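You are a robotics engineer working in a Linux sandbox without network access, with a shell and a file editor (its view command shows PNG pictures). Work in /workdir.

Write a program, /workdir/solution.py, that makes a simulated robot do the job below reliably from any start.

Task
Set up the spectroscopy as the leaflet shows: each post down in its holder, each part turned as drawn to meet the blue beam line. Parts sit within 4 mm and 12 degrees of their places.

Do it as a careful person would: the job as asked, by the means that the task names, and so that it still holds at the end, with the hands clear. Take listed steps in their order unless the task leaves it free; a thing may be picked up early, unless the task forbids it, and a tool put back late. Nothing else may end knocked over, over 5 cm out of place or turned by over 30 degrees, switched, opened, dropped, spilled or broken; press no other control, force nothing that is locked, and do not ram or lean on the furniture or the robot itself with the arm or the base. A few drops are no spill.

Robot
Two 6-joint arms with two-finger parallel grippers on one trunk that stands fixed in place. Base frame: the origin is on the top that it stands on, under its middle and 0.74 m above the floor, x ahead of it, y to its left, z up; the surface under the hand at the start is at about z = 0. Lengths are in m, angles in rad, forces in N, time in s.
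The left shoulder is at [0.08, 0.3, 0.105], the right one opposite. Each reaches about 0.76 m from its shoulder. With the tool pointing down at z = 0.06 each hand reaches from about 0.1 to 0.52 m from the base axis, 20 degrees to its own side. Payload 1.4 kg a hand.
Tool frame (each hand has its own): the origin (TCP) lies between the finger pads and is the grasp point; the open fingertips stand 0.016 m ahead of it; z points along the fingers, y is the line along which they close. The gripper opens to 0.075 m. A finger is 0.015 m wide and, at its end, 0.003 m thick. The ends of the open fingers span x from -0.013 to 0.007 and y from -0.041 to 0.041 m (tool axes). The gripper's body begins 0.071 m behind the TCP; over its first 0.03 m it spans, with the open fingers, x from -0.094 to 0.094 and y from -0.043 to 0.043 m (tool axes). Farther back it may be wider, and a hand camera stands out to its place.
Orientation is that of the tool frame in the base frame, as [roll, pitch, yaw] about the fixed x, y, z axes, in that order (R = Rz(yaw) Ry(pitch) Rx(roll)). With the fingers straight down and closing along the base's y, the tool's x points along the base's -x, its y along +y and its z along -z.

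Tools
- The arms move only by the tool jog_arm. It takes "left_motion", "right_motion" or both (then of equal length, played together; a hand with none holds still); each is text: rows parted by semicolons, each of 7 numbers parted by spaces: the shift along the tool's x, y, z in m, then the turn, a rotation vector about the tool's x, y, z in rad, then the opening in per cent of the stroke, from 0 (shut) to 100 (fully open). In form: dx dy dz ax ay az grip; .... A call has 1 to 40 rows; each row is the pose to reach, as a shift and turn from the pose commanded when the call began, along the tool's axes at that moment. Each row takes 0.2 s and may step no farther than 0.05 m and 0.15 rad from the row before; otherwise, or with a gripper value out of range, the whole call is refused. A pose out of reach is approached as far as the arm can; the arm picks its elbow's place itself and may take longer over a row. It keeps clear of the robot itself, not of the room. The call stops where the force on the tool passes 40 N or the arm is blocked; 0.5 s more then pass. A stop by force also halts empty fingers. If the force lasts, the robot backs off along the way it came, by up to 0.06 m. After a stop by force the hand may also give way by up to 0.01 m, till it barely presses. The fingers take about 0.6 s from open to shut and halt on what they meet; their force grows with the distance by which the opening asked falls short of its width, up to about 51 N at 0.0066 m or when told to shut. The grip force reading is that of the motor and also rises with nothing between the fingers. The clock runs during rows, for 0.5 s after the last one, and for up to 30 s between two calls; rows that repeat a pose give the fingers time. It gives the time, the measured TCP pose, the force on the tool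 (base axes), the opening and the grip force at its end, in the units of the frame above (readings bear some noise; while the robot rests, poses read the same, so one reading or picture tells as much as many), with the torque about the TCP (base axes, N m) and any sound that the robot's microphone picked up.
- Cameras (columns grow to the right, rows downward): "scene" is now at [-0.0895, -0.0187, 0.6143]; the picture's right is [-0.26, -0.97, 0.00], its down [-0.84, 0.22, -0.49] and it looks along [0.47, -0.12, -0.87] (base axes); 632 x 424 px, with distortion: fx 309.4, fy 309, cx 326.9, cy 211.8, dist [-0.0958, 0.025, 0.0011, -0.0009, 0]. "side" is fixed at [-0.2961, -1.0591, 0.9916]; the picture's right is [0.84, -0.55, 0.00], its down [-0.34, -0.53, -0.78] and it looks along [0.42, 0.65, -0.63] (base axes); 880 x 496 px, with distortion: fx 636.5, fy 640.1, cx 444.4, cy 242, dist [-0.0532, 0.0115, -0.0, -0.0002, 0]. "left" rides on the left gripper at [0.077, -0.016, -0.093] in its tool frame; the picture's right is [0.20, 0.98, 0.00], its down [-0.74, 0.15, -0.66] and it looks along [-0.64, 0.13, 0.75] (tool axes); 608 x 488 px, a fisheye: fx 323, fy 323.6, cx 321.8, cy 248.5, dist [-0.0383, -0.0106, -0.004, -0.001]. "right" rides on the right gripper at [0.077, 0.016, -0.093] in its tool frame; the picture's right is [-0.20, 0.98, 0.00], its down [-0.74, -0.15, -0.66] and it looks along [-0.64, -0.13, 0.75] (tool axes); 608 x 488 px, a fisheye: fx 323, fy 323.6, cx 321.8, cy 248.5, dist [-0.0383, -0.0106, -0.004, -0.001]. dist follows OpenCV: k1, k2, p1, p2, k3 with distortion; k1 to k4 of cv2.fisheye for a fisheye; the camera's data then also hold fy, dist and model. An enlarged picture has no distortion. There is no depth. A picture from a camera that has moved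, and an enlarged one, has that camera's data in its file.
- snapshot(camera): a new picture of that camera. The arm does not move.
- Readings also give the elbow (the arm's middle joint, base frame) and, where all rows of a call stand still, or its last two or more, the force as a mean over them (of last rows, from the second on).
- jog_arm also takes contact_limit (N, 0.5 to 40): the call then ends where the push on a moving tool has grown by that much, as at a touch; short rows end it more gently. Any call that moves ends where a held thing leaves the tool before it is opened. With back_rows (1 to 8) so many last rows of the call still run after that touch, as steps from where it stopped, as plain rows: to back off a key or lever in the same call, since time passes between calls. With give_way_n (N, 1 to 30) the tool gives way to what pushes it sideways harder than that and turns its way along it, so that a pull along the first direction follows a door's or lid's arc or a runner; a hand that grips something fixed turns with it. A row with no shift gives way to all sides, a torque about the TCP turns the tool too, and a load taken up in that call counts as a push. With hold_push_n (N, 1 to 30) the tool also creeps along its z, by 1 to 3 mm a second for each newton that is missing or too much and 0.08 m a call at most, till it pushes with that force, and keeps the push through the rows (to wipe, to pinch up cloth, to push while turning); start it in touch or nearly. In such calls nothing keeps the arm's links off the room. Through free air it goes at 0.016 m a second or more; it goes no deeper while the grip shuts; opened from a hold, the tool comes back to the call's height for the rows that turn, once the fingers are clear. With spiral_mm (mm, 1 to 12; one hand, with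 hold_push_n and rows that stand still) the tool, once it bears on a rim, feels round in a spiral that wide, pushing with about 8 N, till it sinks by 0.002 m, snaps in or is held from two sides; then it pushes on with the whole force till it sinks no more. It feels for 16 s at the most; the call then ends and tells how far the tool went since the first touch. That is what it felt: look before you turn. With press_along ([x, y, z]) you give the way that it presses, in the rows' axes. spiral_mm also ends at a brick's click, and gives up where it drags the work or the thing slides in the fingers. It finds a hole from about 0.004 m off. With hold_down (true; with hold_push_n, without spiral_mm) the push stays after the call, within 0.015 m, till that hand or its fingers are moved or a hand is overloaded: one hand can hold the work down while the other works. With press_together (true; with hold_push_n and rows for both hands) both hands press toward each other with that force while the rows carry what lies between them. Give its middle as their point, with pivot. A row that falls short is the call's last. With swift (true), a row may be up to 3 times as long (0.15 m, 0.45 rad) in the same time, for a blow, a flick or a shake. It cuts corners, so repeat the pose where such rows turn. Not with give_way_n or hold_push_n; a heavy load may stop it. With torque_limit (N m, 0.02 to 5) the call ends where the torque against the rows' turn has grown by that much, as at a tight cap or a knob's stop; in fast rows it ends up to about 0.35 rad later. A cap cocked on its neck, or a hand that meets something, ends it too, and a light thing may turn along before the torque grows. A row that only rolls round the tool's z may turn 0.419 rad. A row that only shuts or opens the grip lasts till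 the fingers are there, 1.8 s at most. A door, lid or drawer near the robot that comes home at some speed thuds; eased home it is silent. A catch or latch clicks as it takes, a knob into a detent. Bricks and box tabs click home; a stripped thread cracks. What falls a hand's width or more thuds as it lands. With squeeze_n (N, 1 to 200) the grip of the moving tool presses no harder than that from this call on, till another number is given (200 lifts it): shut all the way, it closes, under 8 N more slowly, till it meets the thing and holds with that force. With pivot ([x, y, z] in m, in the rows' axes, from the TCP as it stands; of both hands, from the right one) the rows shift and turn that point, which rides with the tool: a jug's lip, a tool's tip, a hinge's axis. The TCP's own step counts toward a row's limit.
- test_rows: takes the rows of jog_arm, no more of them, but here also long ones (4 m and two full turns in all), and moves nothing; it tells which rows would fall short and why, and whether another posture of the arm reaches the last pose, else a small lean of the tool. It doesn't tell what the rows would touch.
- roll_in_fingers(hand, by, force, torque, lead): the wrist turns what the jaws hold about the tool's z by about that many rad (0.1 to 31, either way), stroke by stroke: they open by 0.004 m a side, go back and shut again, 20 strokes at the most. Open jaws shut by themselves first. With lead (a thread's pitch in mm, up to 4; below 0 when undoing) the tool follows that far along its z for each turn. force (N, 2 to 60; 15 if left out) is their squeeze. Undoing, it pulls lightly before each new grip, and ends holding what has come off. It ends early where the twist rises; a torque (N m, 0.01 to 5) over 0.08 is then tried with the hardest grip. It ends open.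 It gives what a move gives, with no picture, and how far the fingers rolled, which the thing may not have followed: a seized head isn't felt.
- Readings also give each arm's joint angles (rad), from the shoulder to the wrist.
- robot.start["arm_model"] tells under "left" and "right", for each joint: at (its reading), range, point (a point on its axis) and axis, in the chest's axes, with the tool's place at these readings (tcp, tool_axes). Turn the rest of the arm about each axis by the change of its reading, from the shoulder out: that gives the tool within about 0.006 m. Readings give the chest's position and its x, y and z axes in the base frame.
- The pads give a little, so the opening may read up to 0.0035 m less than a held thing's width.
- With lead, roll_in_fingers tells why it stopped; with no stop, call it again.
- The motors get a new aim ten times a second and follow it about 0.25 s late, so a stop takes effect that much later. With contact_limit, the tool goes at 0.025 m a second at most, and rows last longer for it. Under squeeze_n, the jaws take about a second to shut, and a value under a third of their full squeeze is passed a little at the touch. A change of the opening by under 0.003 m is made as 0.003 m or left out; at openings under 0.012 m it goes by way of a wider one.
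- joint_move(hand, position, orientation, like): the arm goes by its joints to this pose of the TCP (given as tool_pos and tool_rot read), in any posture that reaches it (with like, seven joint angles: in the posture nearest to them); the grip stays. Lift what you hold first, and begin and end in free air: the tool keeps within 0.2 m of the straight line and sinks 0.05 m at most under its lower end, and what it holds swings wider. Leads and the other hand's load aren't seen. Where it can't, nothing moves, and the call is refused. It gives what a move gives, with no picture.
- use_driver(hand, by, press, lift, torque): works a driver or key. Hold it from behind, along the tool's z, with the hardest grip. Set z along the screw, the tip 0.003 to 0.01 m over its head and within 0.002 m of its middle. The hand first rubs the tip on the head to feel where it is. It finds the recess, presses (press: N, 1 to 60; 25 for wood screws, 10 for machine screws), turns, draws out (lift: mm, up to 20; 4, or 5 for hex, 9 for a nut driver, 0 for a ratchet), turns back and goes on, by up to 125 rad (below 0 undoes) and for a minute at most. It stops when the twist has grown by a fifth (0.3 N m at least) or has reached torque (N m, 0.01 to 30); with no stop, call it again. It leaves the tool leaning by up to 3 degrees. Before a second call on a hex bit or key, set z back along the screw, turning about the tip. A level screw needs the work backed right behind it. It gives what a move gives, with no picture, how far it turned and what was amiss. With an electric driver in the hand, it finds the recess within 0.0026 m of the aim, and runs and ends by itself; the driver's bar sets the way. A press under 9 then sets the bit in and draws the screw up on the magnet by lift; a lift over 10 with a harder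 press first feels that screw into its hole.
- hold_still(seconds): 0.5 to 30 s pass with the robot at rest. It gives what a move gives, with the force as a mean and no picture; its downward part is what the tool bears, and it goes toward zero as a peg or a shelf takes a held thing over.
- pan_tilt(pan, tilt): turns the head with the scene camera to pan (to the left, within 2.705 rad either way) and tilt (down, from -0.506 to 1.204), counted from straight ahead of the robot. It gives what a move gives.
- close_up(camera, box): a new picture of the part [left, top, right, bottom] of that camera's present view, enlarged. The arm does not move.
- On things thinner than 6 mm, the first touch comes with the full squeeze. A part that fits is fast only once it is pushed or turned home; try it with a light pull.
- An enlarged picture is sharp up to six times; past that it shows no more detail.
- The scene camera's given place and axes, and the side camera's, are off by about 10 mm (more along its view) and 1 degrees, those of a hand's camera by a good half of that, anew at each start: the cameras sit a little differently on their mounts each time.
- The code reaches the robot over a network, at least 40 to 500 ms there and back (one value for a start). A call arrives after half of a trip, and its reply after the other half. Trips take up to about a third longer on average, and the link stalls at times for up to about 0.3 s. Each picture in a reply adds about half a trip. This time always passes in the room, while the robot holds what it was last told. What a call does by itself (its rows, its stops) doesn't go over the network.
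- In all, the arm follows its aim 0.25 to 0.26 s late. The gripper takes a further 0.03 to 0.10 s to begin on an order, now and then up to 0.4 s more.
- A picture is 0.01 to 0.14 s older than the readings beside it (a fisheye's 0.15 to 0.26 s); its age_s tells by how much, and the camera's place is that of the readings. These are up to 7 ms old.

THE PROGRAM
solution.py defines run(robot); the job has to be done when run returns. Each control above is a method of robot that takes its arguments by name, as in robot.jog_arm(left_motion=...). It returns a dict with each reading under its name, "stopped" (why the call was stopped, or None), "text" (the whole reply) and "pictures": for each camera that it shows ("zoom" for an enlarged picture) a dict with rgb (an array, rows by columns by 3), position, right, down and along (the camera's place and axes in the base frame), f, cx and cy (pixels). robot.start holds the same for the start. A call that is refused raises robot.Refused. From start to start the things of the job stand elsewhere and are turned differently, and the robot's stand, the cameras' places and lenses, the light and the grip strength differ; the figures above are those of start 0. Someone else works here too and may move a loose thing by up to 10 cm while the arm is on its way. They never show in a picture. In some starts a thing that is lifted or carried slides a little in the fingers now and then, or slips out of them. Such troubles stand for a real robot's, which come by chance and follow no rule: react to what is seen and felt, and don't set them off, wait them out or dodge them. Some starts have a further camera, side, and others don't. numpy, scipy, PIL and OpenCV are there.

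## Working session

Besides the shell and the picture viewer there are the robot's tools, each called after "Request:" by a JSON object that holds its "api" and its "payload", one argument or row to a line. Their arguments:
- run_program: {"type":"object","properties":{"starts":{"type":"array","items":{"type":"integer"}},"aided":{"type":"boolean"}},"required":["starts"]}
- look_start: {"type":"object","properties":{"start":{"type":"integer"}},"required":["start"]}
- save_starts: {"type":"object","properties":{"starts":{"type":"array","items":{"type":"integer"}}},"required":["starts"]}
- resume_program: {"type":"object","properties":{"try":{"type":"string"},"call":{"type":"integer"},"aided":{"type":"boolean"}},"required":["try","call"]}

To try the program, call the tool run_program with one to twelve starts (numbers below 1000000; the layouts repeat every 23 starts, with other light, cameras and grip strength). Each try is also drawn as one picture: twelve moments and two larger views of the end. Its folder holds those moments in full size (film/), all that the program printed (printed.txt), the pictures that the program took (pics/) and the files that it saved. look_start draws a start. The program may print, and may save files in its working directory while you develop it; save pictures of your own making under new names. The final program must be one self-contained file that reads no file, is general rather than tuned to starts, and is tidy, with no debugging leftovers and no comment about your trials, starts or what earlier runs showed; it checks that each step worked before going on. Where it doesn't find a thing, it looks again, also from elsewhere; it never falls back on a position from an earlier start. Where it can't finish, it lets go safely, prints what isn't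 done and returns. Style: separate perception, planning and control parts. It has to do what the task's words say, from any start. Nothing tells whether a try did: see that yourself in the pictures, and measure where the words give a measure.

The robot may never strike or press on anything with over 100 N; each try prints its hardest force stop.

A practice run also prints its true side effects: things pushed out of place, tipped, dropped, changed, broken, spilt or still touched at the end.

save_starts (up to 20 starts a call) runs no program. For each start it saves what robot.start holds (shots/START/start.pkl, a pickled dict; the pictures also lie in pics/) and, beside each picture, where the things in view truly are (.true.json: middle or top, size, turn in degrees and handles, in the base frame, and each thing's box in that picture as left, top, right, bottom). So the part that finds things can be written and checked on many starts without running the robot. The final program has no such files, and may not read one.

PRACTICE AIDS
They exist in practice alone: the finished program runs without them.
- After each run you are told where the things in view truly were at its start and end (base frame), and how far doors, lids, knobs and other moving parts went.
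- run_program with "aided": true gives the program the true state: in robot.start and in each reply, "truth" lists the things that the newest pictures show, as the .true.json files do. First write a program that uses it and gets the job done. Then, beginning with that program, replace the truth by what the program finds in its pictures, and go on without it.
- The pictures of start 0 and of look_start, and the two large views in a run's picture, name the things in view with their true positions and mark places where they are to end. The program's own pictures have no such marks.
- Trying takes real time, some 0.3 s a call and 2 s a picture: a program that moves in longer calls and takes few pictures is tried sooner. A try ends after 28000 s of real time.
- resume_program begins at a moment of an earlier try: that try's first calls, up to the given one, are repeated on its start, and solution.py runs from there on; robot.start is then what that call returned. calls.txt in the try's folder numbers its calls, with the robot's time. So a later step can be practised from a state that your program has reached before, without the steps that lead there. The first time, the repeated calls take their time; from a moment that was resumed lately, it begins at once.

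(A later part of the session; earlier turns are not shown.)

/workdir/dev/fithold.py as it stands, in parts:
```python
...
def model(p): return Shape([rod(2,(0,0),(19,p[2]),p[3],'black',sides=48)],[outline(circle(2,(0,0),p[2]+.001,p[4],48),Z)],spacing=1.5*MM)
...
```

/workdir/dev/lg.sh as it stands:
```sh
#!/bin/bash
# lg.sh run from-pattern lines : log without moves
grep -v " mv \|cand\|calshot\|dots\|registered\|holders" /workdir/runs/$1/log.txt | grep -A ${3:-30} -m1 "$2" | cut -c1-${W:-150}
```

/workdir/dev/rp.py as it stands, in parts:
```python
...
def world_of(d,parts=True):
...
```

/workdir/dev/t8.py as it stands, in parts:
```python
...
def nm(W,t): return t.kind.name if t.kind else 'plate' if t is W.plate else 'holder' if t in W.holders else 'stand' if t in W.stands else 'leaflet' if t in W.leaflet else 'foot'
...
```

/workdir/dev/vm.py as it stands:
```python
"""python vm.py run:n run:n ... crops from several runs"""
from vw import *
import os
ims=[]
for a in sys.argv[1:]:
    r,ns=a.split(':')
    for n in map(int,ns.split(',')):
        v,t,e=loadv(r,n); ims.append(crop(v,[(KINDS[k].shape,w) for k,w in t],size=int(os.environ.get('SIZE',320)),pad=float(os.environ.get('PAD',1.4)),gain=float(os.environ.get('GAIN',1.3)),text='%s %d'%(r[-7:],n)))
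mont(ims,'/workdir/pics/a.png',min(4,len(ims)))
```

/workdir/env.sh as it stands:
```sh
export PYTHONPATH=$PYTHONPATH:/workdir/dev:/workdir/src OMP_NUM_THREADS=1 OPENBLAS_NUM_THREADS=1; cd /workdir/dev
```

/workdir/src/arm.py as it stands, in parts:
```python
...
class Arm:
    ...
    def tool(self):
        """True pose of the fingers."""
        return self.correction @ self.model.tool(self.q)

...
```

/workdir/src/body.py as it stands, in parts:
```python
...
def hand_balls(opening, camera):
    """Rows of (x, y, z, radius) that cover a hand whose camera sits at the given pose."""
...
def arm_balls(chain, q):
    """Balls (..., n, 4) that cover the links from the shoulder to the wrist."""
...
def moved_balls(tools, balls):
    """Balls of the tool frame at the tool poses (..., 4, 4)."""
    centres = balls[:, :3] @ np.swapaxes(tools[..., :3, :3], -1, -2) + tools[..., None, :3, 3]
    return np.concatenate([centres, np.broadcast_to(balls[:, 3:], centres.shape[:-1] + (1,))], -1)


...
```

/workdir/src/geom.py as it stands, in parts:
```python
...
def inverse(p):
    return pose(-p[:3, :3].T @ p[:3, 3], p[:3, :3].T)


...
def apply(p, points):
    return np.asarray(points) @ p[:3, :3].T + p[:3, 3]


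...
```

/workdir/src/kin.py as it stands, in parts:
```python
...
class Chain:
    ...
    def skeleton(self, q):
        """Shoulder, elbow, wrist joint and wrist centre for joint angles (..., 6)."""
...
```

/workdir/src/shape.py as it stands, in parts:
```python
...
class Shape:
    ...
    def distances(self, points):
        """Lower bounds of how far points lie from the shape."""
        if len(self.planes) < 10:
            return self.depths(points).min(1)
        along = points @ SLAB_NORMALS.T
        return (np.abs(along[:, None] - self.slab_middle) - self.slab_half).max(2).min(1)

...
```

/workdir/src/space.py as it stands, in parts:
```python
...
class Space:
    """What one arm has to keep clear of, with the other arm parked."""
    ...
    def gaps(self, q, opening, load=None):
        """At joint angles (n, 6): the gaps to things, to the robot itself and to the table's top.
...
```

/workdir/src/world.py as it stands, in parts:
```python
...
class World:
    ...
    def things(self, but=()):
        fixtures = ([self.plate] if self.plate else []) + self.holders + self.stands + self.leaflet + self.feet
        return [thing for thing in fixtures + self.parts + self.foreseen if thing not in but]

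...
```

```bash
cd /workdir/runs; sed -n 548,612p 024_start85/log.txt | cut -c1-190; echo; sed -n 606,613p 024_start83/log.txt | cut -c1-150
```

```text
[ 824  925]    mv l 1 d 0.0 err [ 0.7 -1.6 -0.4] [ 0.   0.8 -0.2] F [ 0.6 -1.1 -0.2] w 25.7   
[ 825  925]   dots [ 0.1 -0.9  0.6] [-0.  -0.  -0.1]
[ 825  925]   update iris 0.50 sight 0.79 [ 0.2  0.2 -0.1] [-0.  -0.   0.3] at [235.7 208.6  75.8] v083_iris
[ 826  928]    mv l 11 d 22.6 err [ 1.  -0.6  1. ] [-0.1 -0.6 -0.1] F [ 0.9 -0.5 -0.4] w 25.7   
[ 827  928]   dots [ 0.  -0.   0.1] [-0.2  0.   0.1]
[ 827  928]   update iris 0.58 sight 0.79 [ 0.2  0.2 -0.2] [-0.  -0.1  0.1] at [235.8 208.8  75.6] v084_iris
[ 829  932]    mv l 14 d 39.2 err [0.  0.4 0.4] [-0.1 -0.2  0.3] F [-0.1 -0.9  0.3] w 25.7   
[ 830  933]    mv l 2 d 0.0 err [-0.1 -0.2 -0. ] [-0.1  0.1 -0. ] F [ 0.4 -0.3  1.7] w 9.4   
[ 831  934]    mv l 1 d 0.0 err [-0.1 -0.2 -0. ] [-0.1  0.1 -0. ] F [-0.1 -1.9  0.5] w 9.4   
[ 831  934]  closed iris width 9.4 of 10.0 [-0.1  0.3  0.4] [-0.2 -0.   0.3]
[ 841  941]    mv l 30 d 10.7 err [-0.6 -1.2  0. ] [-0.3  0.2  0.2] F [-1.   0.7  0.7] w 9.4   
[ 845  944]    mv l 12 d 1.9 err [-0.6 -1.3 -0.2] [-0.   0.3 -0.2] F [0.5 0.1 2.3] w 9.2   
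[ 848  946]    mv l 7 d 1.9 err [-0.4 -1.   1.9] [-0.1  0.1  0.1] F [-0.2 -0.5  2.6] w 9.2   
[ 848  946]  down to -2.5 [-0.6 -1.1 -0.6] [-0.1  0.1  0.1] F [-0.2 -0.5  2.6]
[ 849  946]    mv l 1 d 2.2 err [-0.5 -0.7  0.2] [ 0.   0.1 -0.1] F [-0.4  1.5 -1.2] w 9.2   
[ 851  948]    mv l 2 d 0.0 err [-0.5 -0.9  0.1] [-0.1  0.1 -0.1] F [ 0.4 -0.1 -1. ] w 22.1   
[ 853  951]    mv l 14 d 37.8 err [-0.  -0.2 -0.8] [0.2 0.3 0. ] F [-0.1  0.7 -0.3] w 22.1   
[ 853  951]   dots [ 0.6  0.5 -0.4] [ 0.1 -0.2  0.1]
[ 854  951]   update iris 0.42 sight 0.79 [-0.2 -0.2  0.2] [ 0.1 -0.  -0.1] at [235.1 208.3  76.4] v085_iris
[ 854  951] PLAN waveplate 11.3 L w12/28/28 lean 30/30 goal
[ 857  958]    mv l 30 d 196.4 err [-0.6 -0.7  0. ] [-0.9  0.3  0.1] F [0.5 1.2 2.2] w 28.3   
[ 860  963]    mv l 18 d 63.5 err [-0.   0.6  0.1] [-0.2 -0.1 -0. ] F [ 0.1  0.3 -0.2] w 28.3   
[ 860  963]   registered [0.3 1.4 0.1] 1
[ 860  963]   update waveplate 0.51 sight 0.97 [0. 0. 0.] [-0.1  0.3  0.3] at [147.5 353.8  48. ] v086_waveplate
[ 860  963]    refused (row 4: the arm would meet the robot's body; short by 0.007 m and 0.0 rad; no clear postur
[ 860  963] PRINT the arm would come too near the robot at the waveplate
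[ 861  963] PLAN waveplate 14.2 L w12/28/28 lean 0/0 goal
[ 863  967]    mv l 16 d 39.6 err [ 0.4 -0.   1.1] [ 0.  -0.   0.1] F [0.3 1.1 1. ] w 28.3   
[ 864  967]   registered [ 0.9 -0.2  1. ] 1
[ 864  967]   update waveplate 0.51 sight 0.99 [0. 0. 0.] [-0.2  0.   0.2] at [147.5 353.8  48. ] v087_waveplate
[ 864  967]    refused (row 3: the arm would meet the robot's body; short by 0.012 m and 0.0 rad; no clear postur
[ 864  967] PRINT the arm would come too near the robot at the waveplate
[ 865  967] PLAN waveplate 15.6 L w12/28/28 lean 14/15 goal
[ 868  975]    mv l 30 d 127.7 err [ 0.8 -1.3 -3.5] [-0.3  0.2 -0.4] F [-1.3  0.1 -2.3] w 28.3   
[ 870  979]    mv l 14 d 117.3 err [-0.3 -1.2 -1.2] [-0.2 -0.  -0.2] F [ 1.5 -1.7  0.7] w 28.3   
[ 871  979]   registered [ 1.5 -0.4  0.2] 1
[ 871  979]   update waveplate 0.59 sight 0.98 [0. 0. 0.] [-0. -0.  0.] at [147.5 353.8  48. ] v088_waveplate
[ 872  982]    mv l 12 d 40.7 err [-17.7   8.5  11.6] [ 2.8  4.9 -0.1] F [-1.6  1.2  6.1] w 28.4   
[ 874  985]    mv l 12 d 22.8 err [-20.7   3.4   8.8] [1.1 4.9 0.6] F [-2.4 -1.1  9.8] w 28.6   
[ 876  988]    mv l 12 d 22.7 err [-19.4   3.2   8.1] [0.9 5.  0.8] F [-5.1 -1.7 13.5] w 28.8   
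[ 877  991]    mv l 11 d 21.2 err [-15.7   4.2   8.7] [1.9 3.9 0.1] F [-6.9 -1.9 18.5] w 29.0   
[ 879  991]   update waveplate 0.33 sight 0.76 [-21.3   7.8  -7.4] [ 7.2 -7.3 -2.8] at [126.2 361.6  40.6] v089_waveplate
[ 879  991] PRINT the waveplate lies differently than planned for
[ 879  991] PLAN waveplate 16.1 L w12/28/28 lean 43/45 goal
[ 884  999]    mv l 30 d 76.2 err [ 78.1 -18.9 -43.2] [ -6.5 -18.5  -1.4] F [0.7 1.  1. ] w 28.3   
[ 885 1002]    mv l 13 d 29.7 err [ 80.4 -17.8 -41.1] [ -5.5 -18.   -1.1] F [-2.8  3.5  3.7] w 28.3   
[ 887 1002]   update waveplate 0.00 sight 0.88 [-8.   8.5  2.3] [30.8 18.5  5.8] at [118.2 370.1  42.8] v090_waveplate
[ 887 1002] PRINT the waveplate is not where it was
[ 891 1010]    mv l 30 d 306.2 err [-1.  -3.  -0.5] [-1.  -0.4 -0.2] F [0.5 1.1 0.9] w 28.3   
[ 892 1013]    mv l 10 d 149.1 err [-3.9  1.6  2.2] [-0.9 -0.6 -0.3] F [1.1 0.1 3.3] w 28.3   
[ 907 1013]   cand waveplate 0 0.16 0.14 w1.0 [202.9 333.   47.9]
[ 907 1013]   cand waveplate 1 0.43 0.33 w0.9 [214.5 370.1   7.5]
[ 908 1013]   cand waveplate 1 0.37 0.28 w0.8 [257.6 391.4   7.5]
[ 908 1013]   cand waveplate 1 0.31 0.24 w0.8 [265.6 357.3   7.5]
[ 912 1032]    mv l 25 d 347.4 err [ 1.5 -1.  -2. ] [-0.2  0.3 -0. ] F [ 0.3 -0.3  0.3] w 28.3   
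[ 916 1039]    mv l 30 d 64.2 err [-0.2  0.1  0.9] [ 0.3 -0.3  0.1] F [0.1 0.4 0.1] w 28.3   
[ 918 1043]    mv l 16 d 32.0 err [-0.4  1.1  1.9] [ 0.4 -0.2  0.1] F [0.9 0.8 0.8] w 28.3   
[ 919 1043]   cand waveplate 0 0.16 0.07 w1.7 [234.6 401.9  47.6]
[ 919 1043]   cand waveplate 1 0.23 0.18 w1.8 [210.2 376.7  15.6]
[ 920 1043]   cand waveplate 1 0.33 0.37 w1.7 [213.1 375.3   7.2]
[ 920 1043] world 3 1 []
[ 920 1043]      mirror [151.5 231.8  74.4] [-0. -0.  1.] -140
[ 920 1043]      detector [226.4 134.1  77.6] [ 0. -0.  1.] 177
[ 920 1043]      collimator [463.4 508.7  45.9] [-0.  0.  1.] -90
[ 920 1043]      jacket [ 564.1 -171.7   16.5] [-0.  0.  1.] 95

[1206 1197]   dots [ 0.1 -0.   0.3] [-0.  -0.1  0. ]
[1206 1197]   update mirror 0.41 sight 0.96 [ 0.3 -0.3  0.8] [-0.1 -0.5 -0.6] at [329.3 -39.7  75. ] v045_mirror
[1206 1197] PLAN back mirror 4.3 R w44/60/60 lean 14/15 goal
[1209 1203]    mv l 20 d 482.2 err [-2.9  0.8  1.5] [-0.2 -0.1 -0.1] F [1.2 2.7 2.3] w 62.8   
[1214 1211]    mv r 30 d 359.1 err [13.7 -4.7  8.9] [-0.7 -2.6 -0.4] F [-3.9 -1.9 -4.6] w 60.1   ['heard: thud']
[1215 1214]    mv r 10 d 23.1 err [15.7 -4.   9.3] [-0.7 -2.5 -0.4] F [ 0.3 -0.3 -1. ] w 60.1   
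[1216 1214]   dots [0.  0.4 0.3] [ 0.3 -0.  -0.2]
[1216 1214]   update mirror 0.36 sight 0.95 [ 0.1  0.1 -0.1] [-0.2  0.4  0.3] at [329.4 -39.6  74.9] v046_mirror
```

```bash
cd /workdir/runs; grep -n "thud\|heard" 02[34]_*/log.txt | cut -c1-200; grep -n " mv r" 024_start83/log.txt | awk -F: '$1>480 && $1<612' | tail -8 | cut -c1-170; sed -n 570,606p 024_start83/log.txt | cut -c1-130
```

```text
023_start81/log.txt:178:[ 361  293]    mv l 29 d 286.5 err [-0.4  0.4  0.4] [-0.3 -0.   0.1] F [ 3.2  0.2 -0.1] w 51.9   ['heard: thud']
024_start83/log.txt:610:[1214 1211]    mv r 30 d 359.1 err [13.7 -4.7  8.9] [-0.7 -2.6 -0.4] F [-3.9 -1.9 -4.6] w 60.1   ['heard: thud']
541:[1083 1064]    mv r 15 d 305.3 err [ -2.5   3.7 -10. ] [-0.4  2.2  0.7] F [ 0.4  0.2 -4.2] w 13.7   
610:[1214 1211]    mv r 30 d 359.1 err [13.7 -4.7  8.9] [-0.7 -2.6 -0.4] F [-3.9 -1.9 -4.6] w 60.1   ['heard: thud']
611:[1215 1214]    mv r 10 d 23.1 err [15.7 -4.   9.3] [-0.7 -2.5 -0.4] F [ 0.3 -0.3 -1. ] w 60.1   
[1142 1131]    mv l 2 d 0.0 err [ 0.4 -0.1  4.2] [-0.2 -0.1 -0.2] F [-1.4  2.  -1.7] w 53.0   
[1146 1134]    mv l 13 d 42.1 err [-0.7 -2.1  6.4] [-1.2  0.1 -0.3] F [ 0.9 -1.8  0.7] w 53.0   
[1147 1134]   registered [0.4 0.1 0.2] 3
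[1147 1134]   update mirror 0.46 sight 0.97 [2.  2.1 0.3] [-0.2 -1.  -0.6] at [ 182.  -227.9   22.3] v039_mirror
[1147 1134] PLAN back mirror 11.1 L w50/66/66 lean 45/45 H3, R w44/60/60 lean 15/15 goal
[1154 1144]    mv l 29 d 60.5 err [0.3 0.8 0.8] [ 0.4 -0.1  0. ] F [ 0.1 -3.2 -0.2] w 67.1   
[1155 1144]   registered [-0.6  0.8 -1.2] 3
[1155 1144]   update mirror 0.46 sight 1.00 [-0.4 -0.3  0. ] [-0.2  1.   0.5] at [ 181.7 -228.2   22.3] v040_mirror
[1157 1148]    mv l 10 d 18.0 err [-0.1 -1.2  1.5] [-0.5  0.1  0.1] F [-0.8  1.4 -0.8] w 67.1   
[1158 1148]   registered [ 0.6 -0.1  0.4] 3
[1158 1148]   update mirror 0.45 sight 1.00 [-0.2 -0.   0. ] [0.  0.  0.2] at [ 181.5 -228.2   22.3] v041_mirror
[1162 1152]    mv l 13 d 38.5 err [-0.2  0.2  3. ] [-0.1 -0.2 -0.1] F [0.1 0.5 0.5] w 67.1   
[1163 1154]    mv l 8 d 3.0 err [0.2 0.2 2.7] [-0.1 -0.  -0.1] F [-0.7 -0.4  0.8] w 67.1  !! None | ["left hand out of reach, appr
[1164 1155]    mv l 8 d 2.7 err [0.3 0.2 2.7] [-0.1 -0.  -0.1] F [-0.7 -1.1  1.4] w 67.1  !! None | ["left hand out of reach, appr
[1165 1156]    mv l 8 d 2.7 err [0.3 0.2 2.6] [-0.1 -0.  -0.1] F [0.4 0.  1.2] w 67.1  !! None | ["left hand out of reach, approac
[1167 1158]    mv l 2 d 0.0 err [ 0.2 -0.3 -0.3] [-0.2 -0.   0. ] F [-0.5  1.7 -0.3] w 51.0   
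[1168 1159]    mv l 1 d 0.0 err [ 0.3 -0.3 -0.3] [-0.2 -0.   0. ] F [0.6 0.6 0.5] w 51.0   
[1168 1159]  closed mirror width 51.0 of 50.7 [ 0.7 -0.2  2.3] [-0.3 -0.  -0.1]
[1171 1163]    mv l 12 d 29.9 err [ -0.7   4.8 -16.2] [1.9 0.6 0. ] F [-0.1 -1.  -1.7] w 51.0   
[1173 1163]   inhand 0.46 0.46 [ 0.1  0.7 -0.4] [-0.6  0.2  0.1] v042_held
[1182 1174]    mv l 30 d 242.4 err [-1.1 -0.5  3.4] [-1.   1.  -0.1] F [-0.6  1.8 -0.8] w 50.8   
[1184 1176]    mv l 7 d 0.0 err [-1.8 -1.7 -0.1] [-1.   1.1 -0. ] F [ 0.9 -1.6 -0.6] w 50.8   
[1185 1176]   dots [ 0.  -0.4 -0.6] [ 0.2  0.1 -0.1]
[1185 1176]   inhand 0.35 0.48 SLID [3.3 0.  1.4] [ 0.1  4.7 -0.5] v043_held
[1188 1180]    mv l 10 d 7.6 err [-0.3 -0.4 -1. ] [ 0.1 -0.2 -0.1] F [ 0.3 -1.5 -0.8] w 50.8   
[1189 1180]   dots [-0.3  0.1  0.1] [ 0. -0.  0.]
[1190 1180]   inhand 0.48 0.48 [ 0.1 -0.   0.1] [0.  0.1 0.1] v044_held
[1193 1185]    mv l 9 d 12.0 err [0.9 0.6 4.3] [-0.4 -0.2  0.1] F [ 0.2 -1.4  0.4] w 50.8   
[1193 1185]  down to 20.0 [ 1.3 -0.3 24.4] [-0.4 -0.2  0.1] F [ 0.2 -1.4  0.4]
[1196 1188]    mv l 12 d 22.5 err [0.6 1.  5.7] [-0.7 -0.2  0.1] F [-1.2  2.7 -1.6] w 50.8   
[1196 1188]  down to -2.5 [ 0.9 -0.4  3.3] [-0.7 -0.2  0.1] F [-1.2  2.7 -1.6]
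[1199 1190]    mv l 7 d 3.0 err [1.  1.1 6.7] [-0.7 -0.3  0. ] F [-1.3  4.4 -0.9] w 50.8   
[1199 1190]  down to -5.5 [ 1.4 -0.3  1.3] [-0.7 -0.3 -0. ] F [-1.3  4.4 -0.9]
[1200 1191]    mv l 1 d 6.9 err [0.3 0.3 1. ] [0.1 0.  0. ] F [-1.7  1.6 -4.5] w 50.8   
[1202 1193]    mv l 2 d 0.0 err [1.1 0.1 4.2] [-0.2 -0.6 -0.1] F [ 0.1 -2.1 -0.2] w 62.8   
[1205 1197]    mv l 14 d 40.5 err [2.8 1.4 6.6] [-0.5 -1.2  0.3] F [-0.3  0.6 -0.2] w 62.8   
[1206 1197]   dots [ 0.1 -0.   0.3] [-0.  -0.1  0. ]
```

```bash
. /workdir/env.sh; cat > x2.py <<'E'
from t8 import *
import sys
d='/workdir/runs/'+sys.argv[1]; arms,W=world_of(d); M=pickle.load(open(d+'/moves.pkl','rb'))
L=[(n+1,l) for n,l in enumerate(open(d+'/log.txt')) if ' mv ' in l]
for i,(n,l) in enumerate(L):
    if n in map(int,sys.argv[2:]):
        side,start,lead,path,leads,q,held,F,w=M[i]; a=arms[side=='right']; print(l[:110].strip()); print(' q',q,'aim',path[-1],'start',start); print(np.round(a.chain.skeleton(q)*1e3).tolist(),'tool',a.model.tool(q)[:3,3]*1e3,a.model.tool(q)[:3,2],'x',a.model.tool(q)[:3,0],'start',a.model.tool(start)[:3,3]*1e3,'aim',a.model.tool(path[-1])[:3,3]*1e3)
        for nm_,B in(('arm',arm_balls(a.chain,q)),('hand',moved_balls(a.model.tool(q),hand_balls(w,a.model.camera)))):
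            print('  ',nm_,'low',round((B[:,2]-B[:,3]).min()*1e3),[(nm(W,t),round((t.shape.distances(apply(inverse(t.pose),B[:,:3]))-B[:,3]).min()*1e3)) for t in W.things() if (t.shape.distances(apply(inverse(t.pose),B[:,:3]))-B[:,3]).min()<.05])
        sp=Space(W,a,arms[side!='right']); print((sp.gaps(np.r_[[start],path[:8],[q]],w)*1e3).round())
E
python x2.py 024_start85 585 588; python vm.py 024_start85:88,89,90
```

```text
[ 872  982]    mv l 12 d 40.7 err [-17.7   8.5  11.6] [ 2.8  4.9 -0.1] F [-1.6  1.2  6.1] w 28.4
 q [ 0.15 -0.44  2.37  1.52  1.8  -0.84] aim [ 0.16 -0.44  2.37  1.42  1.76 -0.85] start [ 0.16 -0.45  2.22  1.47  1.76 -0.85]
[[80.0, 297.0, 105.0], [-32.0, 314.0, 344.0], [216.0, 276.0, 315.0], [194.0, 279.0, 244.0]] tool [135.34 353.06 101.32] [-0.22  0.26 -0.94] x [-0.5   0.8   0.34] start [177.31 338.75 123.43] aim [153.31 344.35  90.35]
   arm low 99 [('foot', -46)]
   hand low 84 [('foot', 4), ('waveplate', -5)]
[[ 17.  12.   3.   0.   5.   6.   6.   6.   6.  -5.]
 [ 36.  32.  26.  19.  14.  12.  12.  12.  12.   9.]
 [106. 102.  94.  86.  78.  74.  74.  74.  74.  84.]]
[ 877  991]    mv l 11 d 21.2 err [-15.7   4.2   8.7] [1.9 3.9 0.1] F [-6.9 -1.9 18.5] w 29.0
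 q [ 0.17 -0.45  2.37  1.5   1.78 -0.83] aim [ 0.16 -0.44  2.37  1.42  1.76 -0.85] start [ 0.15 -0.44  2.37  1.51  1.76 -0.84]
[[80.0, 297.0, 105.0], [-33.0, 316.0, 343.0], [215.0, 274.0, 315.0], [194.0, 277.0, 244.0]] tool [137.38 348.68  98.53] [-0.21  0.24 -0.95] x [-0.51  0.8   0.31] start [133.72 347.77  97.87] aim [153.31 344.35  90.35]
   arm low 99 [('foot', -46)]
   hand low 81 [('foot', 2), ('waveplate', -5)]
[[-7. -6. -1.  4.  7.  7.  7.  7.  7. -5.]
 [ 4.  6.  9. 10. 12. 12. 12. 12. 12.  7.]
 [80. 79. 77. 75. 74. 74. 74. 74. 74. 81.]]
```

View /workdir/pics/a.png

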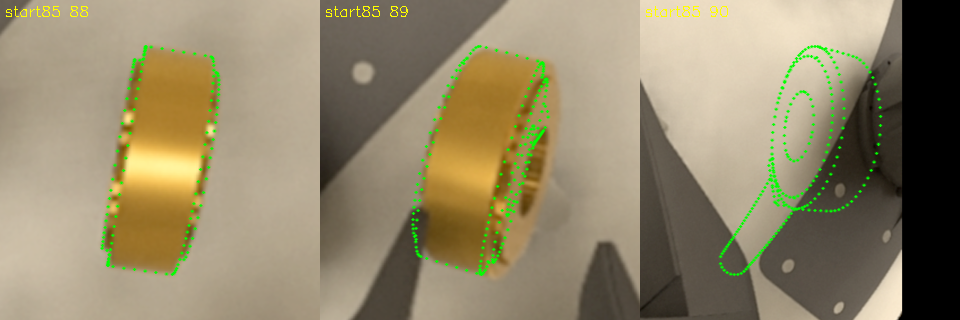

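```bash
cd /workdir; W=150 dev/lg.sh 024_start84 "PLAN back mirror" 100 | grep -v "inhand" | head -75; echo ....; grep -B12 -A14 "did not close on the cell" runs/024_start84/log.txt | grep -v "registered\|dots" | cut -c1-140 | head -64
```

```text
[ 570  568] PLAN back mirror 18.7 L w44/60/60 lean 0/0 table, L w50/66/66 lean 15/75 H7, L w40/56/56 lean 15/15 goal
[ 575  577]   update mirror 0.61 sight 1.00 [0.1 0.7 1.3] [0.5 0.2 0.1] at [350.  487.2  23.4] v043_mirror
[ 577  579]   update mirror 0.60 sight 1.00 [-0.  -0.1  0.5] [0.2 0.1 0.1] at [349.9 487.1  23.9] v044_mirror
[ 582  588]  closed mirror width 43.5 of 44.0 [-0.2  0.1 -0.8] [ 0.1  0.2 -0.2]
[ 599  604]  down to -2.5 [-0.4 -0.   2.4] [ 0.1 -0.2  0. ] F [-0.6  0.8  0.9]
[ 600  606]  down to -2.5 [-0.9  0.8  2.2] [ 0.1 -0.3  0.2] F [-2.5 -1.4  0.7]
[ 603  612]   update mirror 0.54 sight 1.00 [0. 0. 0.] [0.4 0.1 0.2] at [340. 470.  22.] v047_mirror
[ 605  612] PLAN back mirror 13.4 L w50/66/66 lean 14/75 H7, L w40/56/56 lean 15/15 goal
[ 609  619]   update mirror 0.45 sight 1.00 [ 0.4 -0.3  0.8] [ 0.6 -0.3 -0.5] at [340.4 469.7  22.8] v048_mirror
[ 611  622]   update mirror 0.48 sight 1.00 [ 0.5 -0.2  0.5] [-0.  -0.2 -0.2] at [340.9 469.5  23.3] v049_mirror
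[ 614  628]  closed mirror width 51.0 of 50.7 [-0.3  0.6 -0.2] [-0.2 -0.1  0.1]
[ 642  656]  down to 20.0 [-0.1 -1.5 27. ] [-1.   1.6  0.8] F [1.4 2.4 1.6]
[ 656  670]  down to 20.0 [-0.3 -0.3 24.3] [-1.   0.5  0.4] F [ 0.1 -0.9 -1. ]
[ 661  674]  down to -2.5 [-0.5 -1.1  1.1] [-1.   0.3  0.4] F [ 0.8  0.7 -0.7]
[ 667  682]   update mirror 0.41 sight 0.91 [-0.3  0.3  0.1] [-0.3 -0.1  0.6] at [238.8 112.3  74.3] v054_mirror
[ 668  682] PLAN back mirror 6.6 L w40/56/56 lean 15/15 goal
[ 672  690]   update mirror 0.38 sight 0.91 [ 0.1 -0.4 -0.1] [-0.1  0.1  0.1] at [238.9 112.   74.2] v055_mirror
[ 675  693]   update mirror 0.38 sight 0.90 [-0.1  0.2  0.1] [0.  0.2 0.2] at [238.8 112.1  74.3] v056_mirror
[ 679  702]  closed mirror width 41.5 of 40.8 [-0.  -0.2  0.2] [-0.  -0.1  0.2]
[ 704  728]  down to 20.0 [-0.9  0.4 16.4] [ 0.3  0.4 -0.1] F [-0.6  0.  -1.2]
[ 708  732]  down to -2.5 [-1.4  0.1  0.5] [-0.1  0.2  0.1] F [ 1.8 -2.5  2.3]
[ 713  737]   update mirror 0.38 sight 0.90 [0.2 0.2 0. ] [-0.3  0.3  0.6] at [394.7 -52.4  74.2] v060_mirror
[ 714  737] PLAN front mirror 14.8 R w44/60/60 lean 0/0 table, R w50/66/66 lean 45/45 H4, R~ w40/56/56 lean 15/15 goal
[ 723  750]   update mirror 0.52 sight 1.00 [-0.3 -0.2  0.3] [0.2 0.3 0.5] at [ 195.6 -257.2   22.4] v061_mirror
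[ 725  753]   update mirror 0.52 sight 1.00 [-0.1  0.1  0.2] [0.2 0.1 0.1] at [ 195.5 -257.2   22.6] v062_mirror
[ 725  753] PRINT the cell is not where it was
[ 753  786] world 3 1 []
[ 753  786]      mirror [382.  201.9  74.1] [ 0. -0.  1.] 179
[ 753  786]      mirror [ 195.5 -257.2   22.6] [ 1. -0. -0.] 45
[ 753  786]      mirror [394.7 -52.4  74.2] [-0.  0.  1.] 44
[ 753  786]      cube table [378.3  28.9  61. ] [0. 0. 1.] -1
[ 753  786]      detector [ 201.9 -155.4   52.2] [-0. -0.  1.] 79
[ 753  786]      waveplate [526.8 326.6  47.9] [-0. -0.  1.] 168
[ 753  786]      collimator [625.7 367.1  45.9] [0. 0. 1.] 130
[ 753  786]      jacket [ 107.7 -129.6   16.1] [ 0. -0.  1.] 38
[ 753  786]      cradle [380.3 112.6  61.4] [-0. -0.  1.] -91
[ 753  786]      iris [ 301.6 -351.8   50.1] [0. 0. 1.] 99
[ 753  786]      cube [454.9 -83.8  10.2] [-0.  0.  1.] 98
[ 753  786]      cell [ 296.6 -222.8   18.8] [0.  0.1 1. ] 64
[ 754  786] PLAN front mirror 15.6 R w40/56/56 lean 0/0 table, R w50/66/66 lean 45/45 H4, R~ w40/56/56 lean 15/15 goal
[ 757  792]   update mirror 0.52 sight 1.00 [0.1 0.2 0.1] [-0.  -0.2 -0.1] at [ 195.7 -257.    22.7] v063_mirror
[ 759  795]   update mirror 0.53 sight 1.00 [-0.4  0.   0.2] [ 0.1 -0.   0. ] at [ 195.2 -257.    22.9] v064_mirror
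[ 763  801]  closed mirror width 40.0 of 40.8 [ 0.2 -0.1 -0.5] [-0.2 -0.1 -0.3]
[ 786  825]  down to -2.5 [-0.6 -0.2  2.4] [-0.3  0.  -0.3] F [ 0.  -1.1  2. ]
[ 788  827]  down to -2.5 [-1.4 -0.4  2.2] [-0.2  0.  -0.6] F [ 2.2 -0.1  1.8]
[ 792  832]   update mirror 0.55 sight 1.00 [ 0.8 -1.5  0.2] [-0.  -0.2 -1.7] at [ 200.8 -471.5   22.2] v067_mirror
[ 792  832] PLAN front mirror 8.8 R w50/66/66 lean 45/45 H4, R~ w40/56/56 lean 15/15 goal
[ 797  839]   update mirror 0.47 sight 1.00 [0. 0. 0.] [-0.3 -0.1  0.2] at [ 200.8 -471.5   22.2] v068_mirror
[ 799  842]   update mirror 0.46 sight 1.00 [0. 0. 0.] [-0.2  0.2 -0.1] at [ 200.8 -471.5   22.2] v069_mirror
[ 803  851]  closed mirror width 51.0 of 50.7 [0.5 0.4 0.3] [ 0.2 -0.1  0. ]
[ 829  878]  down to 20.0 [ 2.4  2.4 29.6] [ 1.1 -0.9 -0.1] F [ 1.1 -1.5  4.6]
[ 842  891]  down to 20.0 [-0.6 -0.  21.8] [ 0.6 -0.1  0.3] F [ 0.2  0.4 -0.6]
[ 846  894]  down to -2.5 [-0.6 -0.1 -0.6] [0.5 0.1 0.4] F [-0.8  0.  -0.5]
[ 851  899]   update mirror 0.41 sight 0.89 [-0.1 -0.4  0.2] [0.3 0.1 0.5] at [213.6 -47.5  74.4] v074_mirror
[ 851  899] PLAN front mirror 2.5 R~ w40/56/56 lean 14/15 goal
[ 855  906]   update mirror 0.43 sight 0.93 [-0.1  0.1 -0.1] [-0.5 -0.3 -0. ] at [213.5 -47.4  74.2] v075_mirror
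[ 857  909]   update mirror 0.48 sight 0.95 [ 0.  -0.1  0.1] [-0.1 -0.1  0.2] at [213.5 -47.5  74.3] v076_mirror
[ 861  917]  closed mirror width 41.5 of 40.8 [-0.  -0.8 -0.1] [-0.3 -0.  -0. ]
[ 867  923]  down to -2.5 [ 0.4 -1.5  0.1] [-0.  -0.3 -0. ] F [-0.9  0.3 -0.3]
[ 871  928]   update mirror 0.45 sight 0.94 [-0.  -0.3  0.1] [-0.1 -0.5  0.3] at [214.4 -48.7  74.3] v077_mirror
[ 871  928] PLAN detector 5.3 R w36/52/52 lean 15/15 goal
[ 874  933]   update detector 0.49 sight 0.97 [0.5 0.1 0. ] [-0.1 -0.2  0.1] at [ 203.2 -155.9   50.8] v078_detector
[ 876  936]   update detector 0.52 sight 0.96 [-0.2  0.3  0.5] [-0.1  0.   0.1] at [ 203.  -155.6   51.3] v079_detector
[ 879  942]  closed detector width 35.5 of 36.0 [0.9 0.5 0.3] [-0.  -0.   0.1]
[ 902  966]  down to 20.0 [ 0.  -0.3 23.5] [ 0.1 -0.1  0.2] F [ 0.2  1.3 -1.3]
[ 906  969]  down to -2.5 [ 0.3 -0.2  1.3] [ 0.1 -0.1  0.2] F [-0.4 -1.5 -1.1]
[ 910  974]   update detector 0.49 sight 0.96 [-0.4  0.1 -1.2] [-0.1 -0.   0.1] at [308.6  30.6  77. ] v083_detector
[ 911  974] PLAN cube 9.2 R w20/36/36 lean 14/15 table, L w20/36/36 lean 15/14 goal
[ 918  987]   update cube 0.49 sight 0.98 [ 0.   0.1 -0.7] [ 0.4  1.1 -0.1] at [455.  -83.7   9.5] v084_cube
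[ 920  990]   update cube 0.52 sight 0.99 [0. 0. 0.] [-0.5 -0.6  0.4] at [455.  -83.7   9.5] v085_cube
[ 926 1001]  closed cube width 19.8 of 20.0 [-0.2 -0.5 -0.5] [ 0.   0.3 -0.1]
[ 948 1025]  down to -2.5 [0.6 0.3 0.2] [ 0.4 -0.4  0.1] F [ 1.2  0.9 -1.2]
[ 950 1027]  down to -2.5 [0.4 0.6 0.1] [ 0.4 -0.3 -0.1] F [0.2 0.8 0.6]
[ 954 1032]   update cube 0.52 sight 1.00 [ 1.6  1.6 -0.7] [2.4 1.8 0.7] at [ 241.6 -148.4    9.4] v088_cube
[ 954 1032] PLAN cube 5.2 L w20/36/36 lean 13/14 goal
....
[1017 1113]    mv r 23 d 379.8 err [2.3 2.  2.8] [-0.1 -0.3  0.8] F [ 0.1  1.8 -0.2] w 41.5   
[1018 1113]   update cell 0.49 sight 1.00 [0.  0.8 0. ] [ 0.2  1.3 -0.2] at [ 294.1 -223.3   19.5] v099_cell
[1019 1116]    mv r 11 d 18.6 err [0.8 0.1 0.9] [ 0.1 -0.2  0. ] F [-0.4  0.4 -1.4] w 41.5   
[1020 1116]   update cell 0.48 sight 1.00 [0. 0. 0.] [ 0.2  0.5 -0. ] at [ 294.1 -223.3   19.5] v100_cell
[1022 1120]    mv r 16 d 38.2 err [ 0.5 -0.4  0.9] [ 0.3  0.  -0.2] F [2.1 0.2 0.8] w 41.5   
[1023 1122]    mv r 2 d 0.0 err [-0.1  0.3 -0.1] [-0.  -0.   0.1] F [-0.2  0.5  1.8] w 37.5   
[1024 1122]    mv r 1 d 0.0 err [-0.1  0.3 -0.1] [-0.  -0.   0.1] F [ 0.5  0.1 -0.1] w 37.5   
[1024 1122]  closed cell width 37.5 of 25.4 [ 0.4 -0.1  0.9] [ 0.3  0.  -0.2]
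[1024 1123]    mv r 2 d 0.0 err [-0.1  0.4 -0.1] [-0.  -0.   0.1] F [-0.2 -0.3  0.4] w 41.5   
[1026 1127]    mv r 15 d 37.6 err [-1.2  0.5 -1.5] [-0.4  0.2  0.2] F [ 1.2 -0.1 -0.4] w 41.5   
[1026 1127] PRINT the fingers did not close on the cell as they should
[1026 1127] PLAN cell 10.3 R w25/41/41 lean 30/30 goal
[1028 1130]    mv r 9 d 16.4 err [0.2 0.5 0.8] [ 0.  -0.3  0.1] F [ 0.1  0.3 -2.2] w 41.5   
[1029 1130]   update cell 0.48 sight 1.00 [-1.7 -0.1  0.2] [ 1.1  2.4 -1.3] at [ 292.4 -223.4   19.7] v101_cell
[1030 1133]    mv r 11 d 16.6 err [ 0.2 -0.2 -0.5] [ 0.2  0.1 -0.1] F [-0.2  0.7 -1.3] w 41.5   
[1031 1133]   update cell 0.46 sight 1.00 [0.2 0.2 0. ] [ 0.5  0.8 -0.1] at [ 292.6 -223.2   19.7] v102_cell
[1033 1137]    mv r 16 d 37.7 err [-0.3  0.   1. ] [ 0.1 -0.  -0.1] F [-0.2  0.2 -0.1] w 41.5   
[1034 1138]    mv r 2 d 0.0 err [-0.   0.1  0. ] [-0. -0. -0.] F [0.2 0.  0. ] w 37.5   
[1035 1139]    mv r 1 d 0.0 err [-0.   0.1  0. ] [-0. -0. -0.] F [-0.6 -0.1 -0.6] w 37.5   
[1035 1139]  closed cell width 37.5 of 25.4 [-0.2  0.2  1. ] [ 0.1 -0.  -0.1]
[1035 1140]    mv r 2 d 0.0 err [ 0.1 -0.1 -0. ] [0. 0. 0.] F [-0.4 -0.6 -0.4] w 41.5   
[1037 1144]    mv r 15 d 37.9 err [ 0.1 -0.4 -0.8] [-0.3  0.1 -0.1] F [-0.1  0.3 -0.4] w 41.5   
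[1037 1144] PRINT the fingers did not close on the cell as they should
[1037 1144] PLAN cell 12.8 R w25/41/41 lean 30/30 goal
[1039 1147]    mv r 9 d 15.2 err [ 0.7 -0.   0.4] [ 0.2 -0.2  0.2] F [-0.8  0.   0. ] w 41.5   
[1039 1147]   update cell 0.48 sight 1.00 [-0.9  0.4  0.2] [ 1.1  2.  -1. ] at [ 291.7 -222.8   19.9] v103_cell
[1041 1150]    mv r 11 d 16.2 err [-0.7  0.2 -0.5] [-0.2  0.3 -0.2] F [ 1.   0.  -0.1] w 41.5   
[1041 1150]   update cell 0.45 sight 1.00 [0.  0.1 0. ] [ 0.4  0.8 -0. ] at [ 291.8 -222.7   19.9] v104_cell
[1043 1154]    mv r 16 d 37.8 err [ 0.9 -0.3  0.9] [ 0.3 -0.2 -0.1] F [ 0.7 -1.6  0.1] w 41.5   
[1044 1155]    mv r 2 d 0.0 err [0. 0. 0.] [0. 0. 0.] F [-0.2 -0.6  0.6] w 37.5   
[1044 1156]    mv r 1 d 0.0 err [0. 0. 0.] [0. 0. 0.] F [1.1 0.2 0.5] w 37.5   
[1044 1156]  closed cell width 37.5 of 25.4 [ 0.9 -0.3  1. ] [ 0.3 -0.2 -0.1]
[1045 1157]    mv r 2 d 0.0 err [-0.   0.1  0. ] [-0. -0. -0.] F [ 0.8 -0.3 -0.1] w 41.5   
[1047 1160]    mv r 15 d 37.8 err [-0.2  1.2 -0.8] [-0.1 -0.1  0.5] F [0.1 0.4 0.1] w 41.5   
[1047 1160] PRINT the fingers did not close on the cell as they should
[1048 1160] PLAN cell 8.9 R w25/41/41 lean 7/0 table, L w25/41/41 lean 15/14 goal
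[1050 1165]    mv r 14 d 49.1 err [-0.2 -1.2 -0. ] [-0.1  0.4 -0.6] F [ 0.7 -0.4  0.7] w 41.5   
[1051 1165]   update cell 0.53 sight 1.00 [0.  1.1 1.3] [-0.   1.  -1.7] at [ 291.8 -221.7   21.2] v105_cell
[1052 1168]    mv r 10 d 19.0 err [0.3 0.3 0.2] [-0.1 -0.1  0.2] F [ 1.6 -0.1  0.3] w 41.5   
[1053 1168]   update cell 0.56 sight 1.00 [ 0.1 -0.1 -0.1] [0.1 0.1 0. ] at [ 291.9 -221.7   21.1] v106_cell
[1055 1172]    mv r 14 d 38.3 err [0.3 0.2 0.5] [ 0.1  0.  -0. ] F [0.4 0.4 0.4] w 41.5   
[1056 1174]    mv r 2 d 0.0 err [-0.3 -0.1 -0.1] [ 0.1  0.1 -0. ] F [ 1.8 -0.3  0.1] w 24.8   
[1057 1175]    mv r 1 d 0.0 err [-0.3 -0.2 -0.1] [ 0.1  0.1 -0. ] F [0.8 0.9 0. ] w 24.8   
[1057 1175]  closed cell width 24.8 of 25.4 [0.1 0.  0.4] [ 0.1  0.1 -0. ]
[1059 1178]    mv r 12 d 29.8 err [ 0.6  0.  -1.7] [ 0.2 -0.1  0.1] F [-0.7 -0.1  0.6] w 24.8   
[1061 1178]   inhand 0.56 0.56 [-0.3  0.3  0.6] [ 0.1 -0.4 -0.3] v107_held
[1065 1184]    mv r 22 d 90.7 err [-0.9 -0.   1.5] [-0.3 -0.  -0.1] F [-0.9 -0.2 -0.8] w 24.8   
```

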